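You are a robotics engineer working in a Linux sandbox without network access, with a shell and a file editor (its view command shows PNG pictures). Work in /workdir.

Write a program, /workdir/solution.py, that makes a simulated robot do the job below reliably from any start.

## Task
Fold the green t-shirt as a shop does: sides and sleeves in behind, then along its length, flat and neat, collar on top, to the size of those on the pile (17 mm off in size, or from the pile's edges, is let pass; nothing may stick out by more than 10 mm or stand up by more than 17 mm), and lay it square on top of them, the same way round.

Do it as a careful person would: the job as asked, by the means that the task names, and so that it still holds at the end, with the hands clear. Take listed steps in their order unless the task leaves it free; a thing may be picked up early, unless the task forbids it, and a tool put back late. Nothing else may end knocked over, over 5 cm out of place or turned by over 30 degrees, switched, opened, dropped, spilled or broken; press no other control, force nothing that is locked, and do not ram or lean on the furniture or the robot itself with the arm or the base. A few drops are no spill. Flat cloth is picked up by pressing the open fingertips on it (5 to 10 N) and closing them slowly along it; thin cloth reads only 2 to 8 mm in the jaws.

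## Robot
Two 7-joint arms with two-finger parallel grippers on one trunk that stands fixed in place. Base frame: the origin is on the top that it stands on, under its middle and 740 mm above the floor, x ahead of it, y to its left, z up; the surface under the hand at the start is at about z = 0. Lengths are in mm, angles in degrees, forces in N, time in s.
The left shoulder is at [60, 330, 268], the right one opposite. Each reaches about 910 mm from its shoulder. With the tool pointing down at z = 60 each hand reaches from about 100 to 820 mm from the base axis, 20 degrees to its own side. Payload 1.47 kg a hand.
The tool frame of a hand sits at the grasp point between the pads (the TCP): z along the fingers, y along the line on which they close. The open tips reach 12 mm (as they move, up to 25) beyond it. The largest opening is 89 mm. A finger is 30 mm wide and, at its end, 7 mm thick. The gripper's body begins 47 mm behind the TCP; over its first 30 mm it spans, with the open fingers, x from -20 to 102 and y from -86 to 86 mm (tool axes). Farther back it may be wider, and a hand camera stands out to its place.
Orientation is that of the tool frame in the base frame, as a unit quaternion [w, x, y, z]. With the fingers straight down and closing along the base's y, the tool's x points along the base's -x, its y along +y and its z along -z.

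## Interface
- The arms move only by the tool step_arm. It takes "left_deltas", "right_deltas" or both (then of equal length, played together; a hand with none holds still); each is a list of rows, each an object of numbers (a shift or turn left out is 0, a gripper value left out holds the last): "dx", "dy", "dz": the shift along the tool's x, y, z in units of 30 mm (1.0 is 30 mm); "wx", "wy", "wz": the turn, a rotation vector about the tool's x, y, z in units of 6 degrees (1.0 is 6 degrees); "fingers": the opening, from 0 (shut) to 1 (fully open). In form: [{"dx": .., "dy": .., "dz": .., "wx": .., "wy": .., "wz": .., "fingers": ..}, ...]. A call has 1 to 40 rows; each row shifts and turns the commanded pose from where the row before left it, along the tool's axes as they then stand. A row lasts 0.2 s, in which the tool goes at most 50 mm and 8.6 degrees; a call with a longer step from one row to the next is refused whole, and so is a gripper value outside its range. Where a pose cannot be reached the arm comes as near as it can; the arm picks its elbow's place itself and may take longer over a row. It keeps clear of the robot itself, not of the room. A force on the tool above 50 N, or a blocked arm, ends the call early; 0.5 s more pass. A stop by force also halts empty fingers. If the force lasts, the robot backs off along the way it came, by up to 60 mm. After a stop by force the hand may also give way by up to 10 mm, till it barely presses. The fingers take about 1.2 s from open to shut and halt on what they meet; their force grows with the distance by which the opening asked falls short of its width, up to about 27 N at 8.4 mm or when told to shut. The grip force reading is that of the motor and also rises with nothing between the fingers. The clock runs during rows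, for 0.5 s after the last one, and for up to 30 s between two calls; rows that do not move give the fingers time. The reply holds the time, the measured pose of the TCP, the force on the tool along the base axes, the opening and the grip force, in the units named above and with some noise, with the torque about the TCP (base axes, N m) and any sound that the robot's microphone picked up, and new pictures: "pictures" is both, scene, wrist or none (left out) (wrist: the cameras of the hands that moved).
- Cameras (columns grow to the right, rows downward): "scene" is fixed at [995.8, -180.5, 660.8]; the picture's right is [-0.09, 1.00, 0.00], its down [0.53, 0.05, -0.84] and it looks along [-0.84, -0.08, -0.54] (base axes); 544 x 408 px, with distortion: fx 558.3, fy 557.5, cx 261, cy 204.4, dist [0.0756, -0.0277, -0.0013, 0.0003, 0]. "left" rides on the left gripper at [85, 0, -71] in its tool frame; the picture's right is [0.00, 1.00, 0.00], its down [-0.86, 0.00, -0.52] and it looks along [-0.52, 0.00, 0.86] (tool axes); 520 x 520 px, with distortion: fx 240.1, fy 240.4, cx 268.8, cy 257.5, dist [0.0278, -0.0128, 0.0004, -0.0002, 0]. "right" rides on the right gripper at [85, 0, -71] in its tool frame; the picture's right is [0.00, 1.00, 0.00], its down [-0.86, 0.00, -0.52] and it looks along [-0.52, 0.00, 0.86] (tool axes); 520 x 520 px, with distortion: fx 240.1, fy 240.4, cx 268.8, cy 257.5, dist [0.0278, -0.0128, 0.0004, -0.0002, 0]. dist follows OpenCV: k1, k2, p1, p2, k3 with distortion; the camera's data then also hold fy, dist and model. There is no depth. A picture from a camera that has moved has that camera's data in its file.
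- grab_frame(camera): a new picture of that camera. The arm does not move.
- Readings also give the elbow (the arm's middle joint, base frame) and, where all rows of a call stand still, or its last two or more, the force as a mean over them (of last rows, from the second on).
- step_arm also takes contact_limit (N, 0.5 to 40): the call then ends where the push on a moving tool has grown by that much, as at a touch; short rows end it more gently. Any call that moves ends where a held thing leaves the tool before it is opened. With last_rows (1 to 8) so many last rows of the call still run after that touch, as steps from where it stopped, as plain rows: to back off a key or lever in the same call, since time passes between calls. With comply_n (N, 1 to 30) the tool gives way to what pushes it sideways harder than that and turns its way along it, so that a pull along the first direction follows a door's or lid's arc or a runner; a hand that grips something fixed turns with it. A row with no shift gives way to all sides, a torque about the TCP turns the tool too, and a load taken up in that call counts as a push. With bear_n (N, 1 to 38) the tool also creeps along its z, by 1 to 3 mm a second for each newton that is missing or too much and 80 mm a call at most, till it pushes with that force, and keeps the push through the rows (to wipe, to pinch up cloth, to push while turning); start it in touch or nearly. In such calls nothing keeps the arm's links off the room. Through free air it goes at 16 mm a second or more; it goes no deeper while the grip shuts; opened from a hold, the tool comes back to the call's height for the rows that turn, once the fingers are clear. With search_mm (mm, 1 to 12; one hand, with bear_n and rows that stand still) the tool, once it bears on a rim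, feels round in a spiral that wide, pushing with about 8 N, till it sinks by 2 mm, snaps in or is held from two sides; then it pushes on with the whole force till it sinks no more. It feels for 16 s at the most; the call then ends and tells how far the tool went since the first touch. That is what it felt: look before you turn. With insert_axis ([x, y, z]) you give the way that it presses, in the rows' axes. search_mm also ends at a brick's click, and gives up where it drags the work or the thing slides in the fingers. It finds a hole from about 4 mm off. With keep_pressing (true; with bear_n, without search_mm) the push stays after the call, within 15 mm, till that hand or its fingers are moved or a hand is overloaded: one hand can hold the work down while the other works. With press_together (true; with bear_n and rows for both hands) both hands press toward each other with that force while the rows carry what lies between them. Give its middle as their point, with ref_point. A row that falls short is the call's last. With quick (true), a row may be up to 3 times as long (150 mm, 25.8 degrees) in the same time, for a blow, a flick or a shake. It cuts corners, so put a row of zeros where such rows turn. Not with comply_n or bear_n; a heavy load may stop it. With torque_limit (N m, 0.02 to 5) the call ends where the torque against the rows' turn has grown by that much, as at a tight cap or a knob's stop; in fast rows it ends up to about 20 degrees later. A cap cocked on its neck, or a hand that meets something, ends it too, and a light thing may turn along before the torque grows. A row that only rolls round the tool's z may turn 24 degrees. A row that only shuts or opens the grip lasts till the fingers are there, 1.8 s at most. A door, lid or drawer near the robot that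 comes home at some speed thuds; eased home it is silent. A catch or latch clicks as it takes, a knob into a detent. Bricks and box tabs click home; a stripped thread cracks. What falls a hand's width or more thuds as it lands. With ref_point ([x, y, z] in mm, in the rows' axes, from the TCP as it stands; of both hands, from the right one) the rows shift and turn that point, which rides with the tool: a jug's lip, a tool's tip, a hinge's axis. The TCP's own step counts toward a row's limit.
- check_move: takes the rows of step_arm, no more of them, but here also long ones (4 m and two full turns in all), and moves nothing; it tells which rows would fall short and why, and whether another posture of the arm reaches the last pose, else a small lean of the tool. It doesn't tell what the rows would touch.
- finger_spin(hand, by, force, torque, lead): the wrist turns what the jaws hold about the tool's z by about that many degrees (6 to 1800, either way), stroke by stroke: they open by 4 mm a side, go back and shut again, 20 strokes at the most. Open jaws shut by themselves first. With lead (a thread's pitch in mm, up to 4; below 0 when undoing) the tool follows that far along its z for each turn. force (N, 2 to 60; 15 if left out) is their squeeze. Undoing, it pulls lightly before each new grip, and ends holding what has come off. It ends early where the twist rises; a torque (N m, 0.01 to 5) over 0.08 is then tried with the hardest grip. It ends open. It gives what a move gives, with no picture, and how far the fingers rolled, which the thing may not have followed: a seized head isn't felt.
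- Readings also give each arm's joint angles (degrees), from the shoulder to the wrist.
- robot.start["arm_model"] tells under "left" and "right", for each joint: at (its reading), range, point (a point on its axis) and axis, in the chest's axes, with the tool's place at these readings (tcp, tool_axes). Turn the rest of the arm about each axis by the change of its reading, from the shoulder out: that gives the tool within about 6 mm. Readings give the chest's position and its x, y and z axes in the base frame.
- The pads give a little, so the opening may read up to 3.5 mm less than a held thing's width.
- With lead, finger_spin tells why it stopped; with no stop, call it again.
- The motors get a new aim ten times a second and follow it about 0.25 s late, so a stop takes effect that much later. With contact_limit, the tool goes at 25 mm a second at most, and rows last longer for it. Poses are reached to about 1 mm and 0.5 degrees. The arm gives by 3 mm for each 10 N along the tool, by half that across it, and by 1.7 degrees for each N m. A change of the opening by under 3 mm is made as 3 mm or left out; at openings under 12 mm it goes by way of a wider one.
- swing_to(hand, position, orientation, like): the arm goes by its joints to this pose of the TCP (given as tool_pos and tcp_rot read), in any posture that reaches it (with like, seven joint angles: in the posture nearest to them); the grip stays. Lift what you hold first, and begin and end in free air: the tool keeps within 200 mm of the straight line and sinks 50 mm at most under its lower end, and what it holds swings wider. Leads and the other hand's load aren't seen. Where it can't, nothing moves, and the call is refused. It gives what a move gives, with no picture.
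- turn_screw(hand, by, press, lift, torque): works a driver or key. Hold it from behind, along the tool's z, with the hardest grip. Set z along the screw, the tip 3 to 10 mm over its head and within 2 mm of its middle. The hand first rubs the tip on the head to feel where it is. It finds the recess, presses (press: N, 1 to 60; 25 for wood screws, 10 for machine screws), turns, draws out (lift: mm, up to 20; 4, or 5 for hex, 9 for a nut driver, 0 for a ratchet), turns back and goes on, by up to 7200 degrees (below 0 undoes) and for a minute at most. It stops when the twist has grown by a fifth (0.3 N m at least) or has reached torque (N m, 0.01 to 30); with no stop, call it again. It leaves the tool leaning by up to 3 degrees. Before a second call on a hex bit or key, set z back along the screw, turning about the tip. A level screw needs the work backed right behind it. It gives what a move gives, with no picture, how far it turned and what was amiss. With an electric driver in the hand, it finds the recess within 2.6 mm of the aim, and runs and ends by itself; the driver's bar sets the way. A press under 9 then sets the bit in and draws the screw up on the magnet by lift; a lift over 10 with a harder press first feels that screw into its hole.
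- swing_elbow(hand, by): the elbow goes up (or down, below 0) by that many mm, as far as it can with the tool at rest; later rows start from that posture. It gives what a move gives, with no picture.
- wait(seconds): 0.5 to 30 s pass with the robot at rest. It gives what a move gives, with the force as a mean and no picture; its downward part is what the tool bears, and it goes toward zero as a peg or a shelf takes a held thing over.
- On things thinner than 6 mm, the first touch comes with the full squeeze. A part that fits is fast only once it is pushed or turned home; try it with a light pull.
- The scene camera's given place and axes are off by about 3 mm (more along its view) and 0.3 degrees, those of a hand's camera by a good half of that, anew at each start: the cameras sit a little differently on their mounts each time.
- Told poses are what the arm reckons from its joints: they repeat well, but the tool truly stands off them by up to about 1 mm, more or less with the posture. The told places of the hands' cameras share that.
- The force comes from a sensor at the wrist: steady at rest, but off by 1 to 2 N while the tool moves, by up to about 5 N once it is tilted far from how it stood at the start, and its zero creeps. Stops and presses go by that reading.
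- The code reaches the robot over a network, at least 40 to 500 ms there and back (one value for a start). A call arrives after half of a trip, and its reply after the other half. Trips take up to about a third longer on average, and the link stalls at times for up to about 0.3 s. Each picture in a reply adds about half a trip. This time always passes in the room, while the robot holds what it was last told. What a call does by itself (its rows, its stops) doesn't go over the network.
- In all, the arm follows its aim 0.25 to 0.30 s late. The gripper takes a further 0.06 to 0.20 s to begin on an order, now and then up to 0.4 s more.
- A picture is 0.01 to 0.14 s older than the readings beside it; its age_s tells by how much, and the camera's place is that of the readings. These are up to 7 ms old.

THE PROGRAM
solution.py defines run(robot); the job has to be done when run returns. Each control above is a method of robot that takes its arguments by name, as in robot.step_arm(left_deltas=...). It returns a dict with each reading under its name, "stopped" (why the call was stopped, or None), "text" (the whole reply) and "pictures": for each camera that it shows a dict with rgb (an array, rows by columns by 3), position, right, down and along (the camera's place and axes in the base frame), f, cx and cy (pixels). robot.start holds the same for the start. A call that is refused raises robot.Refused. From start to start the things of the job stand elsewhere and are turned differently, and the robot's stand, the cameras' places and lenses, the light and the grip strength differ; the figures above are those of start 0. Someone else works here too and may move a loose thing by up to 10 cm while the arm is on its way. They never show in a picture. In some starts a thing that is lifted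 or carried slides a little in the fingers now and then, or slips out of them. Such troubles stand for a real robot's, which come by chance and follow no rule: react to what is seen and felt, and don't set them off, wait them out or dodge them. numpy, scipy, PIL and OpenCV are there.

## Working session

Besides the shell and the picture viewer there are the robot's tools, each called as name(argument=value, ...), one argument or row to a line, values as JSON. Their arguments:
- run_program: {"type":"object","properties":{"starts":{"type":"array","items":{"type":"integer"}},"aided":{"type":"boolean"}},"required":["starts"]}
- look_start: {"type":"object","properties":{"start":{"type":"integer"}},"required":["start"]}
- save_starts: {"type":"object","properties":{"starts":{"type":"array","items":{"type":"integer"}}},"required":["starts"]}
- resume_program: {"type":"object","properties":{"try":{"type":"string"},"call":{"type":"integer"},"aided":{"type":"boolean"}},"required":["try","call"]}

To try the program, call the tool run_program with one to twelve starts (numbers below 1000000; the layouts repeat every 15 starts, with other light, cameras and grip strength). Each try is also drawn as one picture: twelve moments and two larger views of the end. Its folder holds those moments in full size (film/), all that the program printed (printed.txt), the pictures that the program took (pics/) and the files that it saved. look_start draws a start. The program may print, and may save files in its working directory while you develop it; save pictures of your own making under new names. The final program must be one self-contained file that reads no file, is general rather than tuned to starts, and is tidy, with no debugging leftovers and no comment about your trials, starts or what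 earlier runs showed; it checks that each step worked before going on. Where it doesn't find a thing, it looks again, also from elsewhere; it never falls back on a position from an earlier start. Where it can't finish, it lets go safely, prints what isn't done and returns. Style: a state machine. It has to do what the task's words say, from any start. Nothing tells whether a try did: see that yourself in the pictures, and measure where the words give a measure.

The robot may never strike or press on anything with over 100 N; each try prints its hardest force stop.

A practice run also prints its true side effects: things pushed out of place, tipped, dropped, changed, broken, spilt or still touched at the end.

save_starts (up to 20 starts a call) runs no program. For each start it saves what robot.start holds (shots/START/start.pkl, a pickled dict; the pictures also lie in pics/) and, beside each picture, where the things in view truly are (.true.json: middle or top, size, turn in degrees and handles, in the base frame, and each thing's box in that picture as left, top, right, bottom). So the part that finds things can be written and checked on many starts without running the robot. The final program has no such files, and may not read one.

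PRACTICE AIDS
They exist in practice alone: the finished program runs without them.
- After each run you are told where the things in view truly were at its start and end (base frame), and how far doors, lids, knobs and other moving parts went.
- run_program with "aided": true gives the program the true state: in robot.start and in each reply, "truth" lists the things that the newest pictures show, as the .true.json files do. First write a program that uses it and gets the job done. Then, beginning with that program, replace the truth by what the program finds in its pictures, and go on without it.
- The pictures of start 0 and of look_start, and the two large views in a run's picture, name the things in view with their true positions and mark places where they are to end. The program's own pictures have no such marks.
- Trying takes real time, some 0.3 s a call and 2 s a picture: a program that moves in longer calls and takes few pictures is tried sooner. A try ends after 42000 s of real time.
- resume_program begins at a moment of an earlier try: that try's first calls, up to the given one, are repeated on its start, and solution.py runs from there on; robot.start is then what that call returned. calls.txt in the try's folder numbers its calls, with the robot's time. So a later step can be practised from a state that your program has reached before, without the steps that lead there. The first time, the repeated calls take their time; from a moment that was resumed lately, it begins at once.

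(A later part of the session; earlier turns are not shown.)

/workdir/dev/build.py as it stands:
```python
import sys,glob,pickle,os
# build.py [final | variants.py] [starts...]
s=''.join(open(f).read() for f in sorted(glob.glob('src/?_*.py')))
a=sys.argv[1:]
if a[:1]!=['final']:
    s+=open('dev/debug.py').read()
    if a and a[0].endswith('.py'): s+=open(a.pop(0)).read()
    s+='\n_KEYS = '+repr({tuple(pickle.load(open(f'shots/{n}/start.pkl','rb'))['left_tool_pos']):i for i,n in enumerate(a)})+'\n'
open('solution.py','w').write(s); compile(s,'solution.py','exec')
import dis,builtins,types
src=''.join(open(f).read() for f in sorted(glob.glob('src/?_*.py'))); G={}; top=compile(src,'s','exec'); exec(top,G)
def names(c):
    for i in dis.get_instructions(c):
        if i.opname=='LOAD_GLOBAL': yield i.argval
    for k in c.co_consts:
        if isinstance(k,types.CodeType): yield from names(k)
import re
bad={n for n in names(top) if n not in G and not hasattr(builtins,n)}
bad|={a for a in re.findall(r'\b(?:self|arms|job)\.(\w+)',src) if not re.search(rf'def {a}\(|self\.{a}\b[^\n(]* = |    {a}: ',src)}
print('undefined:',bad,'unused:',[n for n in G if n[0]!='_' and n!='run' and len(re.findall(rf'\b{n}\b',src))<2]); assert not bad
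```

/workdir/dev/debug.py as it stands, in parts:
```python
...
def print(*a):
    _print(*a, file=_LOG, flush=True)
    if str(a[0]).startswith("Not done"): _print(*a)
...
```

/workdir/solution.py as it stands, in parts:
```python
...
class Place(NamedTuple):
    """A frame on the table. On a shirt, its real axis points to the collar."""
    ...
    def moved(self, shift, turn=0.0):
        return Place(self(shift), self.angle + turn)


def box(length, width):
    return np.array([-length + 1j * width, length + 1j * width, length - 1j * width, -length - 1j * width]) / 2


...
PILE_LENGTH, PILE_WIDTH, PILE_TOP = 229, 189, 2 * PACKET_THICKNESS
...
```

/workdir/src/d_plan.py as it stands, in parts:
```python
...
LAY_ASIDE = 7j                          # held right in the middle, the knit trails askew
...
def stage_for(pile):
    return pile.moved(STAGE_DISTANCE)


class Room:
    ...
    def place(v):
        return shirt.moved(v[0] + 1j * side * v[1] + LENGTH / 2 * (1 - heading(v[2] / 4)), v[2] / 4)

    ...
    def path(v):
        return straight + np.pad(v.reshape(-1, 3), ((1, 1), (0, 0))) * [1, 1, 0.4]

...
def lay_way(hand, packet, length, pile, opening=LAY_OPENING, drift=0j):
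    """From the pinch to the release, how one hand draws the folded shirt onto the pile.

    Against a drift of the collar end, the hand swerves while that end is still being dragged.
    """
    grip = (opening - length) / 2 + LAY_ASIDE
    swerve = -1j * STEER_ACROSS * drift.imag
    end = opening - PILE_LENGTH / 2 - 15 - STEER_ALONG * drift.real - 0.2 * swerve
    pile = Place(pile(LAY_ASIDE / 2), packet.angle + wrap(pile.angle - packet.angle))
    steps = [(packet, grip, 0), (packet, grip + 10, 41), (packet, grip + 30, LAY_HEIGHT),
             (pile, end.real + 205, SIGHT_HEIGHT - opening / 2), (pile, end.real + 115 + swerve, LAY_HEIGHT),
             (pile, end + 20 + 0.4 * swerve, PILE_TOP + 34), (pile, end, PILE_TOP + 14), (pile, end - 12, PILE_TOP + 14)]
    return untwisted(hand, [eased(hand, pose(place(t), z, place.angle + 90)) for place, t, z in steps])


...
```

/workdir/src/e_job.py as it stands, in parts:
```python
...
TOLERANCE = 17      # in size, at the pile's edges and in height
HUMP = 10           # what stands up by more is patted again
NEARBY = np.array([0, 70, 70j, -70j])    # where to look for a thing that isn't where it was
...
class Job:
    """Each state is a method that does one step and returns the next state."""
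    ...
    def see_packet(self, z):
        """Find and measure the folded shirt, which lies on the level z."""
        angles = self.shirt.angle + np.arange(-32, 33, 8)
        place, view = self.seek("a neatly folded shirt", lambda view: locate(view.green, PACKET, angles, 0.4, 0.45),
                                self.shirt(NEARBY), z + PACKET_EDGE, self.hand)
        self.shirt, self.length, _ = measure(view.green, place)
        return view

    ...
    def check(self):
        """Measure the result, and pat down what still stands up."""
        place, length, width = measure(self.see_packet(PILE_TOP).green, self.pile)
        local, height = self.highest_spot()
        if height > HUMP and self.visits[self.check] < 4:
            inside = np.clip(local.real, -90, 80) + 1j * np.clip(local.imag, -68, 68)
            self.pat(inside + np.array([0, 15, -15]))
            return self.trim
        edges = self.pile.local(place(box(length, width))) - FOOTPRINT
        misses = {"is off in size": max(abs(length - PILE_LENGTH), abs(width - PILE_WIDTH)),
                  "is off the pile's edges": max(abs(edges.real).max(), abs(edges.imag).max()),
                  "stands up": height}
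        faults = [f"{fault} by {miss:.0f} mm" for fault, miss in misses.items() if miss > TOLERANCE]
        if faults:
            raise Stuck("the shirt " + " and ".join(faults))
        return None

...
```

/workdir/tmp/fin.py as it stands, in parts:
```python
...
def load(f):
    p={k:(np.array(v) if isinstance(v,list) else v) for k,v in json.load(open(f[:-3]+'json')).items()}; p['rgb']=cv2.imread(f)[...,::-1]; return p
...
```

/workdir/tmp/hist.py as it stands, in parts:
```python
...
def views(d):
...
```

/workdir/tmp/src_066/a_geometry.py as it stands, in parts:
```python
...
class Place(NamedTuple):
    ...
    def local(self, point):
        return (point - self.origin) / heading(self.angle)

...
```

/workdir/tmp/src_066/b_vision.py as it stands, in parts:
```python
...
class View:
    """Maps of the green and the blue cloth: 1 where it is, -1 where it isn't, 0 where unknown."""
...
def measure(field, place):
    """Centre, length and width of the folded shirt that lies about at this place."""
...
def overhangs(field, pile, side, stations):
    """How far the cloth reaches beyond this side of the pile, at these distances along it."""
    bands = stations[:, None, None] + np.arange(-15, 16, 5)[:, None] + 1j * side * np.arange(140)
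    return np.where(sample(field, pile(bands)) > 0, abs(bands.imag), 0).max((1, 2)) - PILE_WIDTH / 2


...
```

View /workdir/tmp/a.png

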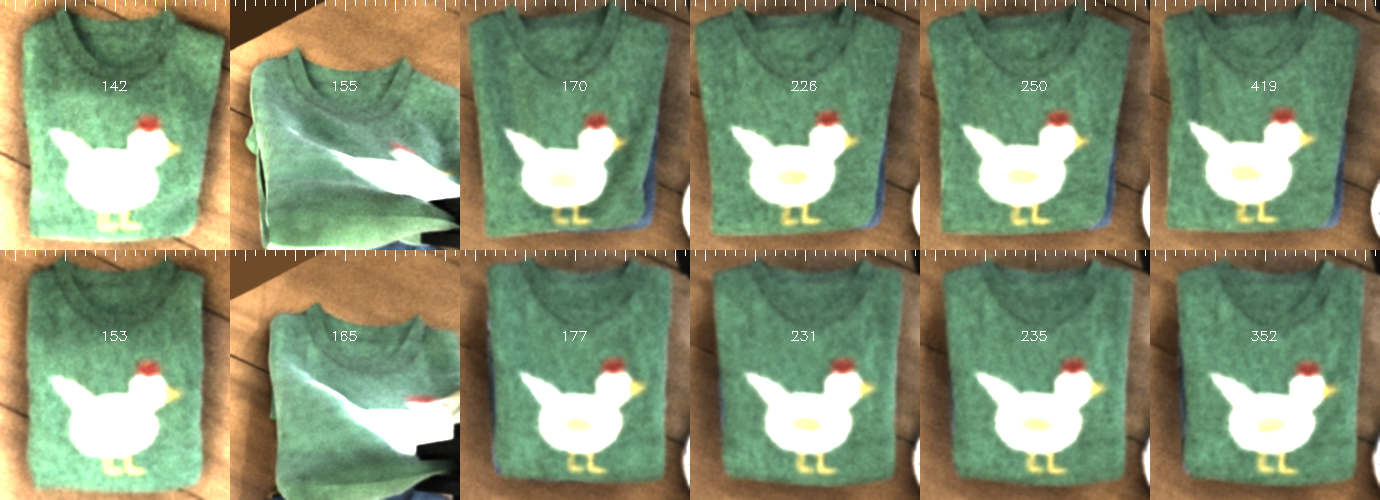

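```bash
cd /workdir && cat > tmp/ctr.py <<'E'
import sys; sys.path.insert(0,'tmp'); from hist import *
from multiprocessing import Pool
def one(d):
    try:
        cv2.setNumThreads(1); V=[]
        for v in views(d):
            V.append(v)
            if v[2]>30: break
        (p,pl,z),(q,pile,zq)=V[-2:]; g=View([p],z).green; b=pl.local(measure(g,pl)[0].origin).imag
        mid=lambda g,pl:(overhangs(g,pl,1,np.array([-80]))-overhangs(g,pl,-1,np.array([-80])))[0]/2
        return [int(d[5:8]),b,mid(g,pl),mid(View([q],zq).green,pile)]
    except Exception: return None
R=np.array([r for r in Pool(4).map(one,[d for r in sys.argv[1:] for d in sorted(glob.glob(f'runs/{r}_*'))]) if r])
print(len(R),'bbox-fit, foldmid-fit, laid fold mid: mean',R[:,1:].mean(0).round(1),'sd',R[:,1:].std(0).round(1))
for k,v in(('now',R[:,3]),('by fit',R[:,3]+R[:,1]),('by fold middle',R[:,3]+R[:,1]-R[:,2])): print(k,v.mean().round(1),v.std().round(1),abs(v).max().round(1),'latest',v[R[:,0]>67].mean().round(1))
E
timeout 570 python3 tmp/ctr.py 061 065 066 068 070 071 2>/dev/null
```

```text
57 bbox-fit, foldmid-fit, laid fold mid: mean [ 0.1 -0.  -1.6] sd [1.5 1.  3.4]
now -1.6 3.4 11.0 latest -2.4
by fit -1.6 2.8 8.0 latest -2.8
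by fold middle -1.5 2.7 7.5 latest -2.5
```

```bash
cd /workdir && cp -r src tmp/src_071 && python3 - <<'E'
def sub(p,*pairs):
    s=open(p).read()
    for a,b in pairs:
        assert s.count(a)==1,(p,a); s=s.replace(a,b)
    open(p,'w').write(s)
sub('src/d_plan.py',("pile(LAY_ASIDE / 2)","pile(LAY_ASIDE)"))
s=open('src/e_job.py').read()
sub('src/e_job.py',("        self.shirt, self.length, _ = measure(view.green, place)\n","        middle, self.length, _ = measure(view.green, place)\n        self.shirt = place.moved(place.local(middle.origin).real)\n"),
(s[s.index("        edges = self.pile.local(place(box"):s.index("        if faults:")],
'''        corners = self.pile.local(place(box(length, width)))
        edges = np.concatenate([abs(corners.real) - PILE_LENGTH / 2, abs(corners.imag) - PILE_WIDTH / 2])
        misses = (("is off in size", max(abs(length - PILE_LENGTH), abs(width - PILE_WIDTH)), TOLERANCE),
                  ("falls short of the pile's edges", -edges.min(), TOLERANCE),
                  ("sticks out", edges.max(), MOST_OVERHANG),
                  ("stands up", height, TOLERANCE))
        faults = [f"{fault} by {miss:.0f} mm" for fault, miss, limit in misses if miss > limit]
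'''),
("HUMP = 10 ","MOST_OVERHANG = 10\nHUMP = 10 "))
E
python3 dev/build.py final && cp solution.py tmp/final_4.py && python3 - <<'E'
import sys; sys.path.insert(0,'tmp'); from hist import load,views,glob
exec(open('solution.py').read())
d='runs/071_start3003'; P=[load(f) for f in sorted(glob.glob(d+'/pics/*.png'))]
class R: start={'pictures':{}}
j=Job(R); j.hand='right'; j.shirt=j.pile=Place(*[v for v in views(d) if v[2]>30][0][1]); j.look_at=lambda h,p,z: View([P[-4]],z); j.highest_spot=lambda:(0j,8)
print(j.check(), np.round(j.pile.local(j.shirt.origin),1)); j.pile=j.pile.moved(20j)
try: j.check()
except Stuck as e: print(e)
print(lay_way('right',stage_for(j.pile),229,j.pile,42,5-3j).shape)
E
```

```text
undefined: set() unused: []
None (0.2-0j)
the shirt falls short of the pile's edges by 21 mm and sticks out by 17 mm
(8, 6)
```

run_program(
  starts=[4005,4006,4007,4009,4010,4011,4012,4013,4014,4015,4017,4018],
)

```text
start 4005: the program ran to its end; ended at 278 s after 164 calls; force stops 0; side effects: none; picture: runs/072_start4005/film.png
truly, at the start (base frame, mm): green t-shirt middle [301.0, -170.0, 2.0], its own corners (two of the hem, then the upper outer ends) [[220.0, 103.0, 2.0], [16.0, -160.0, 2.0], [238.0, -440.0, 3.0], [546.0, -40.0, 3.0]], the middle of its top edge [462.0, -294.0, 2.0], 100% lying open; folded blue t-shirt middle [634.0, -519.0, 31.0], turned 125.0 degrees; folded yellow t-shirt middle [618.0, -514.0, 10.0], turned 123.0 degrees
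truly, at the end (base frame, mm): green t-shirt middle [643.0, -518.0, 52.0], its own corners (two of the hem, then the upper outer ends) [[576.0, -587.0, 51.0], [557.0, -563.0, 52.0], [648.0, -585.0, 55.0], [565.0, -501.0, 51.0]], the middle of its top edge [555.0, -583.0, 45.0], 26% lying open; folded blue t-shirt middle [635.0, -519.0, 31.0], turned 125.0 degrees; folded yellow t-shirt middle [618.0, -514.0, 10.0], turned 123.0 degrees

start 4006: the program ran to its end; ended at 364 s after 231 calls; force stops 0; side effects: none; picture: runs/072_start4006/film.png
truly, at the start (base frame, mm): green t-shirt middle [266.0, 61.0, 2.0], its own corners (two of the hem, then the upper outer ends) [[60.0, -136.0, 2.0], [387.0, -197.0, 2.0], [535.0, 127.0, 3.0], [39.0, 220.0, 3.0]], the middle of its top edge [303.0, 260.0, 2.0], 100% lying open
truly, at the end (base frame, mm): green t-shirt middle [57.0, 539.0, 53.0], its own corners (two of the hem, then the upper outer ends) [[136.0, 583.0, 52.0], [141.0, 574.0, 56.0], [72.0, 622.0, 54.0], [124.0, 499.0, 54.0]], the middle of its top edge [157.0, 585.0, 43.0], 27% lying open; folded yellow t-shirt middle [77.0, 537.0, 10.0], turned -69.0 degrees

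start 4007: the program ran to its end; ended at 324 s after 191 calls; force stops 0; side effects: none; picture: runs/072_start4007/film.png
truly, at the start (base frame, mm): green t-shirt middle [276.0, 42.0, 2.0], its own corners (two of the hem, then the upper outer ends) [[36.0, -112.0, 2.0], [346.0, -235.0, 2.0], [553.0, 55.0, 3.0], [84.0, 241.0, 3.0]], the middle of its top edge [351.0, 230.0, 2.0], 100% lying open; folded blue t-shirt middle [177.0, 552.0, 31.0], turned -61.0 degrees; folded yellow t-shirt middle [189.0, 547.0, 10.0], turned -63.0 degrees
truly, at the end (base frame, mm): green t-shirt middle [165.0, 553.0, 53.0], its own corners (two of the hem, then the upper outer ends) [[239.0, 614.0, 51.0], [243.0, 603.0, 53.0], [176.0, 632.0, 58.0], [234.0, 511.0, 54.0]], the middle of its top edge [263.0, 601.0, 48.0], 26% lying open; folded blue t-shirt middle [177.0, 553.0, 31.0], turned -61.0 degrees; folded yellow t-shirt middle [189.0, 547.0, 10.0], turned -63.0 degrees

start 4009: the program ran to its end; ended at 312 s after 159 calls; force stops 0; side effects: none; picture: runs/072_start4009/film.png
truly, at the start (base frame, mm): green t-shirt middle [271.0, -152.0, 2.0], its own corners (two of the hem, then the upper outer ends) [[193.0, 122.0, 2.0], [-14.0, -138.0, 2.0], [203.0, -421.0, 3.0], [517.0, -26.0, 3.0]], the middle of its top edge [429.0, -279.0, 2.0], 100% lying open; folded blue t-shirt middle [689.0, -433.0, 31.0], turned 150.0 degrees; folded yellow t-shirt middle [680.0, -443.0, 10.0], turned 147.0 degrees
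truly, at the end (base frame, mm): green t-shirt middle [697.0, -427.0, 52.0], its own corners (two of the hem, then the upper outer ends) [[667.0, -533.0, 48.0], [643.0, -508.0, 52.0], [736.0, -493.0, 55.0], [624.0, -442.0, 51.0]], the middle of its top edge [639.0, -520.0, 50.0], 27% lying open; folded blue t-shirt middle [690.0, -433.0, 31.0], turned 149.0 degrees; folded yellow t-shirt middle [680.0, -443.0, 10.0], turned 147.0 degrees

start 4010: the program ran to its end; ended at 327 s after 213 calls; force stops 0; side effects: none; picture: runs/072_start4010/film.png
truly, at the start (base frame, mm): green t-shirt middle [308.0, 81.0, 2.0], its own corners (two of the hem, then the upper outer ends) [[149.0, -155.0, 2.0], [481.0, -145.0, 2.0], [556.0, 204.0, 3.0], [52.0, 188.0, 3.0]], the middle of its top edge [301.0, 284.0, 2.0], 100% lying open; folded blue t-shirt middle [194.0, 510.0, 31.0], turned -87.0 degrees; folded yellow t-shirt middle [207.0, 505.0, 10.0], turned -89.0 degrees
truly, at the end (base frame, mm): green t-shirt middle [186.0, 510.0, 52.0], its own corners (two of the hem, then the upper outer ends) [[280.0, 529.0, 53.0], [284.0, 517.0, 54.0], [232.0, 570.0, 52.0], [226.0, 446.0, 55.0]], the middle of its top edge [296.0, 516.0, 48.0], 26% lying open; folded blue t-shirt middle [195.0, 511.0, 31.0], turned -87.0 degrees; folded yellow t-shirt middle [207.0, 505.0, 10.0], turned -89.0 degrees

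start 4011: the program ran to its end; ended at 330 s after 192 calls; force stops 0; side effects: none; picture: runs/072_start4011/film.png
truly, at the start (base frame, mm): green t-shirt middle [265.0, 71.0, 2.0], its own corners (two of the hem, then the upper outer ends) [[100.0, -162.0, 2.0], [433.0, -159.0, 2.0], [516.0, 187.0, 3.0], [12.0, 184.0, 3.0]], the middle of its top edge [264.0, 274.0, 2.0], 100% lying open; folded blue t-shirt middle [235.0, 562.0, 31.0], turned -108.0 degrees; folded yellow t-shirt middle [241.0, 553.0, 10.0], turned -110.0 degrees
truly, at the end (base frame, mm): green t-shirt middle [229.0, 570.0, 52.0], its own corners (two of the hem, then the upper outer ends) [[327.0, 551.0, 52.0], [326.0, 537.0, 51.0], [294.0, 613.0, 52.0], [250.0, 495.0, 55.0]], the middle of its top edge [336.0, 542.0, 52.0], 27% lying open; folded blue t-shirt middle [235.0, 564.0, 31.0], turned -108.0 degrees; folded yellow t-shirt middle [241.0, 553.0, 10.0], turned -110.0 degrees

start 4012: the program ran to its end; ended at 329 s after 204 calls; force stops 0; side effects: none; picture: runs/072_start4012/film.png
truly, at the start (base frame, mm): green t-shirt middle [270.0, 61.0, 2.0], its own corners (two of the hem, then the upper outer ends) [[62.0, -133.0, 2.0], [388.0, -199.0, 2.0], [540.0, 124.0, 3.0], [45.0, 223.0, 3.0]], the middle of its top edge [310.0, 260.0, 2.0], 100% lying open; folded blue t-shirt middle [162.0, 551.0, 31.0], turned -65.0 degrees; folded yellow t-shirt middle [174.0, 547.0, 10.0], turned -67.0 degrees
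truly, at the end (base frame, mm): green t-shirt middle [153.0, 549.0, 52.0], its own corners (two of the hem, then the upper outer ends) [[233.0, 604.0, 52.0], [249.0, 579.0, 52.0], [173.0, 625.0, 52.0], [219.0, 504.0, 55.0]], the middle of its top edge [255.0, 594.0, 47.0], 27% lying open; folded blue t-shirt middle [162.0, 552.0, 31.0], turned -65.0 degrees; folded yellow t-shirt middle [174.0, 547.0, 10.0], turned -67.0 degrees

start 4013: the program ran to its end; ended at 276 s after 185 calls; force stops 0; side effects: none; picture: runs/072_start4013/film.png
truly, at the start (base frame, mm): green t-shirt middle [315.0, -214.0, 2.0], its own corners (two of the hem, then the upper outer ends) [[152.0, -449.0, 2.0], [485.0, -444.0, 3.0], [565.0, -96.0, 2.0], [61.0, -104.0, 3.0]], the middle of its top edge [312.0, -12.0, 2.0], 100% lying open; folded blue t-shirt middle [220.0, 115.0, 32.0], turned -119.0 degrees; folded yellow t-shirt middle [223.0, 108.0, 11.0], turned -122.0 degrees
truly, at the end (base frame, mm): green t-shirt middle [216.0, 119.0, 53.0], its own corners (two of the hem, then the upper outer ends) [[301.0, 84.0, 50.0], [301.0, 76.0, 54.0], [284.0, 158.0, 54.0], [225.0, 43.0, 54.0]], the middle of its top edge [310.0, 65.0, 48.0], 27% lying open; folded blue t-shirt middle [220.0, 115.0, 31.0], turned -119.0 degrees; folded yellow t-shirt middle [223.0, 108.0, 10.0], turned -122.0 degrees

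start 4014: the program ran to its end; ended at 376 s after 221 calls; force stops 0; side effects: none; picture: runs/072_start4014/film.png
truly, at the start (base frame, mm): green t-shirt middle [297.0, 95.0, 2.0], its own corners (two of the hem, then the upper outer ends) [[194.0, -171.0, 2.0], [516.0, -87.0, 2.0], [511.0, 270.0, 3.0], [25.0, 139.0, 1.0]], the middle of its top edge [245.0, 291.0, 2.0], 100% lying open; folded blue t-shirt middle [215.0, 567.0, 31.0], turned -99.0 degrees; folded yellow t-shirt middle [223.0, 552.0, 10.0], turned -102.0 degrees
truly, at the end (base frame, mm): green t-shirt middle [207.0, 571.0, 52.0], its own corners (two of the hem, then the upper outer ends) [[303.0, 569.0, 52.0], [301.0, 544.0, 52.0], [261.0, 630.0, 52.0], [235.0, 499.0, 55.0]], the middle of its top edge [315.0, 552.0, 46.0], 26% lying open; folded blue t-shirt middle [216.0, 568.0, 31.0], turned -99.0 degrees; folded yellow t-shirt middle [223.0, 552.0, 10.0], turned -102.0 degrees

start 4015: the program ran to its end; ended at 306 s after 215 calls; force stops 0; side effects: none; picture: runs/072_start4015/film.png
truly, at the start (base frame, mm): green t-shirt middle [315.0, 102.0, 2.0], its own corners (two of the hem, then the upper outer ends) [[159.0, -137.0, 2.0], [492.0, -121.0, 2.0], [561.0, 228.0, 3.0], [57.0, 205.0, 3.0]], the middle of its top edge [305.0, 305.0, 2.0], 100% lying open; folded blue t-shirt middle [241.0, 507.0, 31.0], turned -66.0 degrees; folded yellow t-shirt middle [254.0, 503.0, 10.0], turned -69.0 degrees
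truly, at the end (base frame, mm): green t-shirt middle [238.0, 506.0, 52.0], its own corners (two of the hem, then the upper outer ends) [[323.0, 565.0, 52.0], [340.0, 530.0, 52.0], [265.0, 583.0, 51.0], [294.0, 470.0, 55.0]], the middle of its top edge [332.0, 552.0, 52.0], 26% lying open; folded blue t-shirt middle [242.0, 507.0, 31.0], turned -66.0 degrees; folded yellow t-shirt middle [254.0, 503.0, 10.0], turned -69.0 degrees

start 4017: the program ran to its end; ended at 247 s after 161 calls; force stops 0; side effects: none; picture: runs/072_start4017/film.png
truly, at the start (base frame, mm): green t-shirt middle [282.0, -143.0, 2.0], its own corners (two of the hem, then the upper outer ends) [[223.0, 136.0, 2.0], [-1.0, -110.0, 2.0], [197.0, -406.0, 3.0], [536.0, -33.0, 3.0]], the middle of its top edge [432.0, -279.0, 2.0], 100% lying open; folded blue t-shirt middle [579.0, -417.0, 31.0], turned 122.0 degrees; folded yellow t-shirt middle [565.0, -414.0, 10.0], turned 119.0 degrees
truly, at the end (base frame, mm): green t-shirt middle [583.0, -414.0, 53.0], its own corners (two of the hem, then the upper outer ends) [[513.0, -498.0, 54.0], [500.0, -456.0, 52.0], [576.0, -488.0, 61.0], [505.0, -389.0, 51.0]], the middle of its top edge [487.0, -462.0, 49.0], 27% lying open; folded blue t-shirt middle [580.0, -417.0, 31.0], turned 122.0 degrees; folded yellow t-shirt middle [565.0, -414.0, 10.0], turned 119.0 degrees

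start 4018: the program ran to its end; ended at 271 s after 186 calls; force stops 0; side effects: none; picture: runs/072_start4018/film.png
truly, at the start (base frame, mm): green t-shirt middle [233.0, 21.0, 2.0], its own corners (two of the hem, then the upper outer ends) [[34.0, -184.0, 2.0], [364.0, -232.0, 2.0], [499.0, 98.0, 3.0], [0.0, 171.0, 3.0]], the middle of its top edge [263.0, 222.0, 2.0], 100% lying open; folded blue t-shirt middle [246.0, 481.0, 31.0], turned -92.0 degrees; folded yellow t-shirt middle [256.0, 470.0, 10.0], turned -95.0 degrees
truly, at the end (base frame, mm): green t-shirt middle [236.0, 478.0, 53.0], its own corners (two of the hem, then the upper outer ends) [[332.0, 480.0, 51.0], [335.0, 462.0, 50.0], [293.0, 538.0, 51.0], [268.0, 406.0, 55.0]], the middle of its top edge [348.0, 470.0, 45.0], 26% lying open; folded blue t-shirt middle [246.0, 482.0, 31.0], turned -93.0 degrees; folded yellow t-shirt middle [256.0, 470.0, 10.0], turned -95.0 degrees
```

```bash
cd /workdir; cmp solution.py tmp/final_4.py; python3 tmp/fin.py $(ls runs | tail -1 | cut -c1-3) 2>/dev/null
```

```text
4005 size 232x185 (off +3,-4) fold +0 collar +2 left +7 right -11 turn +3.9 top 28 up 9 
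4006 size 233x185 (off +4,-4) fold +2 collar +2 left +0 right -4 turn +0.6 top 32 up 9 
4007 size 224x183 (off -5,-6) fold -0 collar -5 left -2 right -4 turn -0.6 top 30 up 8 
4009 size 226x187 (off -3,-2) fold -0 collar -3 left +1 right -3 turn +0.0 top 26 up 9 
4010 size 230x184 (off +1,-5) fold +1 collar +0 left -5 right +0 turn -0.6 top 27 up 8 
4011 size 230x188 (off +1,-1) fold -3 collar +4 left +4 right -5 turn +0.0 top 27 up 6 
4012 size 229x185 (off +0,-4) fold -1 collar +1 left -6 right +2 turn -1.5 top 27 up 8 
4013 size 224x178 (off -5,-11) fold -6 collar +0 left -6 right -6 turn +0.0 top 22 up 8 
4014 size 229x182 (off +0,-7) fold -2 collar +2 left -1 right -6 turn -1.6 top 27 up 8 
4015 size 224x192 (off -5,+3) fold -6 collar +2 left +2 right +0 turn +1.1 top 27 up 8 
4017 size 231x193 (off +2,+4) fold -3 collar +5 left -2 right +6 turn -5.5 top 26 up 9 
4018 size 232x183 (off +3,-6) fold +2 collar +1 left -11 right +5 turn -2.7 top 30 up 8 
```

View /workdir/tmp/a.png

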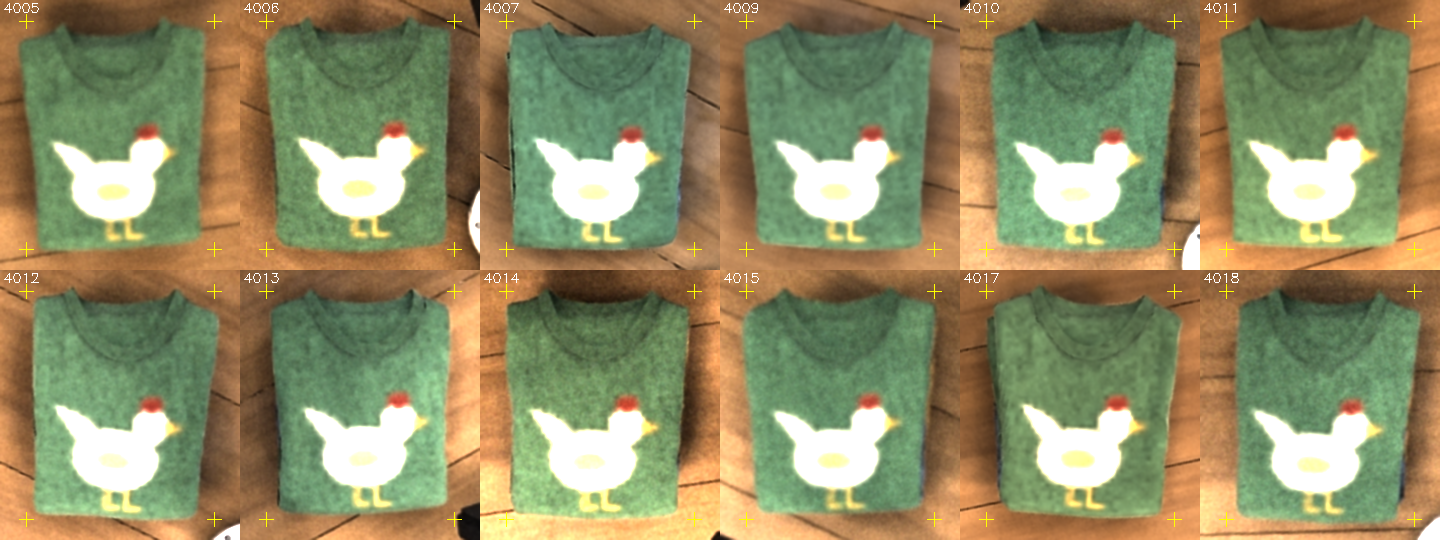

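```bash
cd /workdir && python3 tmp/zoom.py 072 4007 4017; cmp solution.py runs/072_start4018/solution.py && echo "solution.py is the tested file"; grep -nE "open\(|imwrite|imread|pickle|truth|print\(|TODO|debug|trial[^s(.]|start [0-9]" solution.py | cut -c1-150; cat runs/072*/printed.txt | wc -c
```

```text
4007 camera at (-95+78j)
4017 camera at (-10+84j)
solution.py is the tested file
178:        trial = shifted(v)
1027:            print(f"Not done: the shirt isn't folded and square on the pile. Stopped at '{state.__name__}': {reason}")
0
```

View /workdir/tmp/a.png

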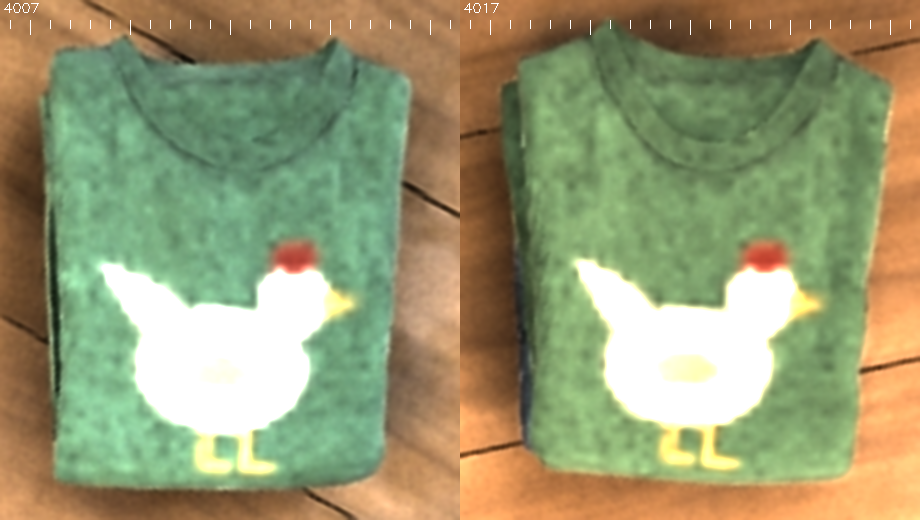

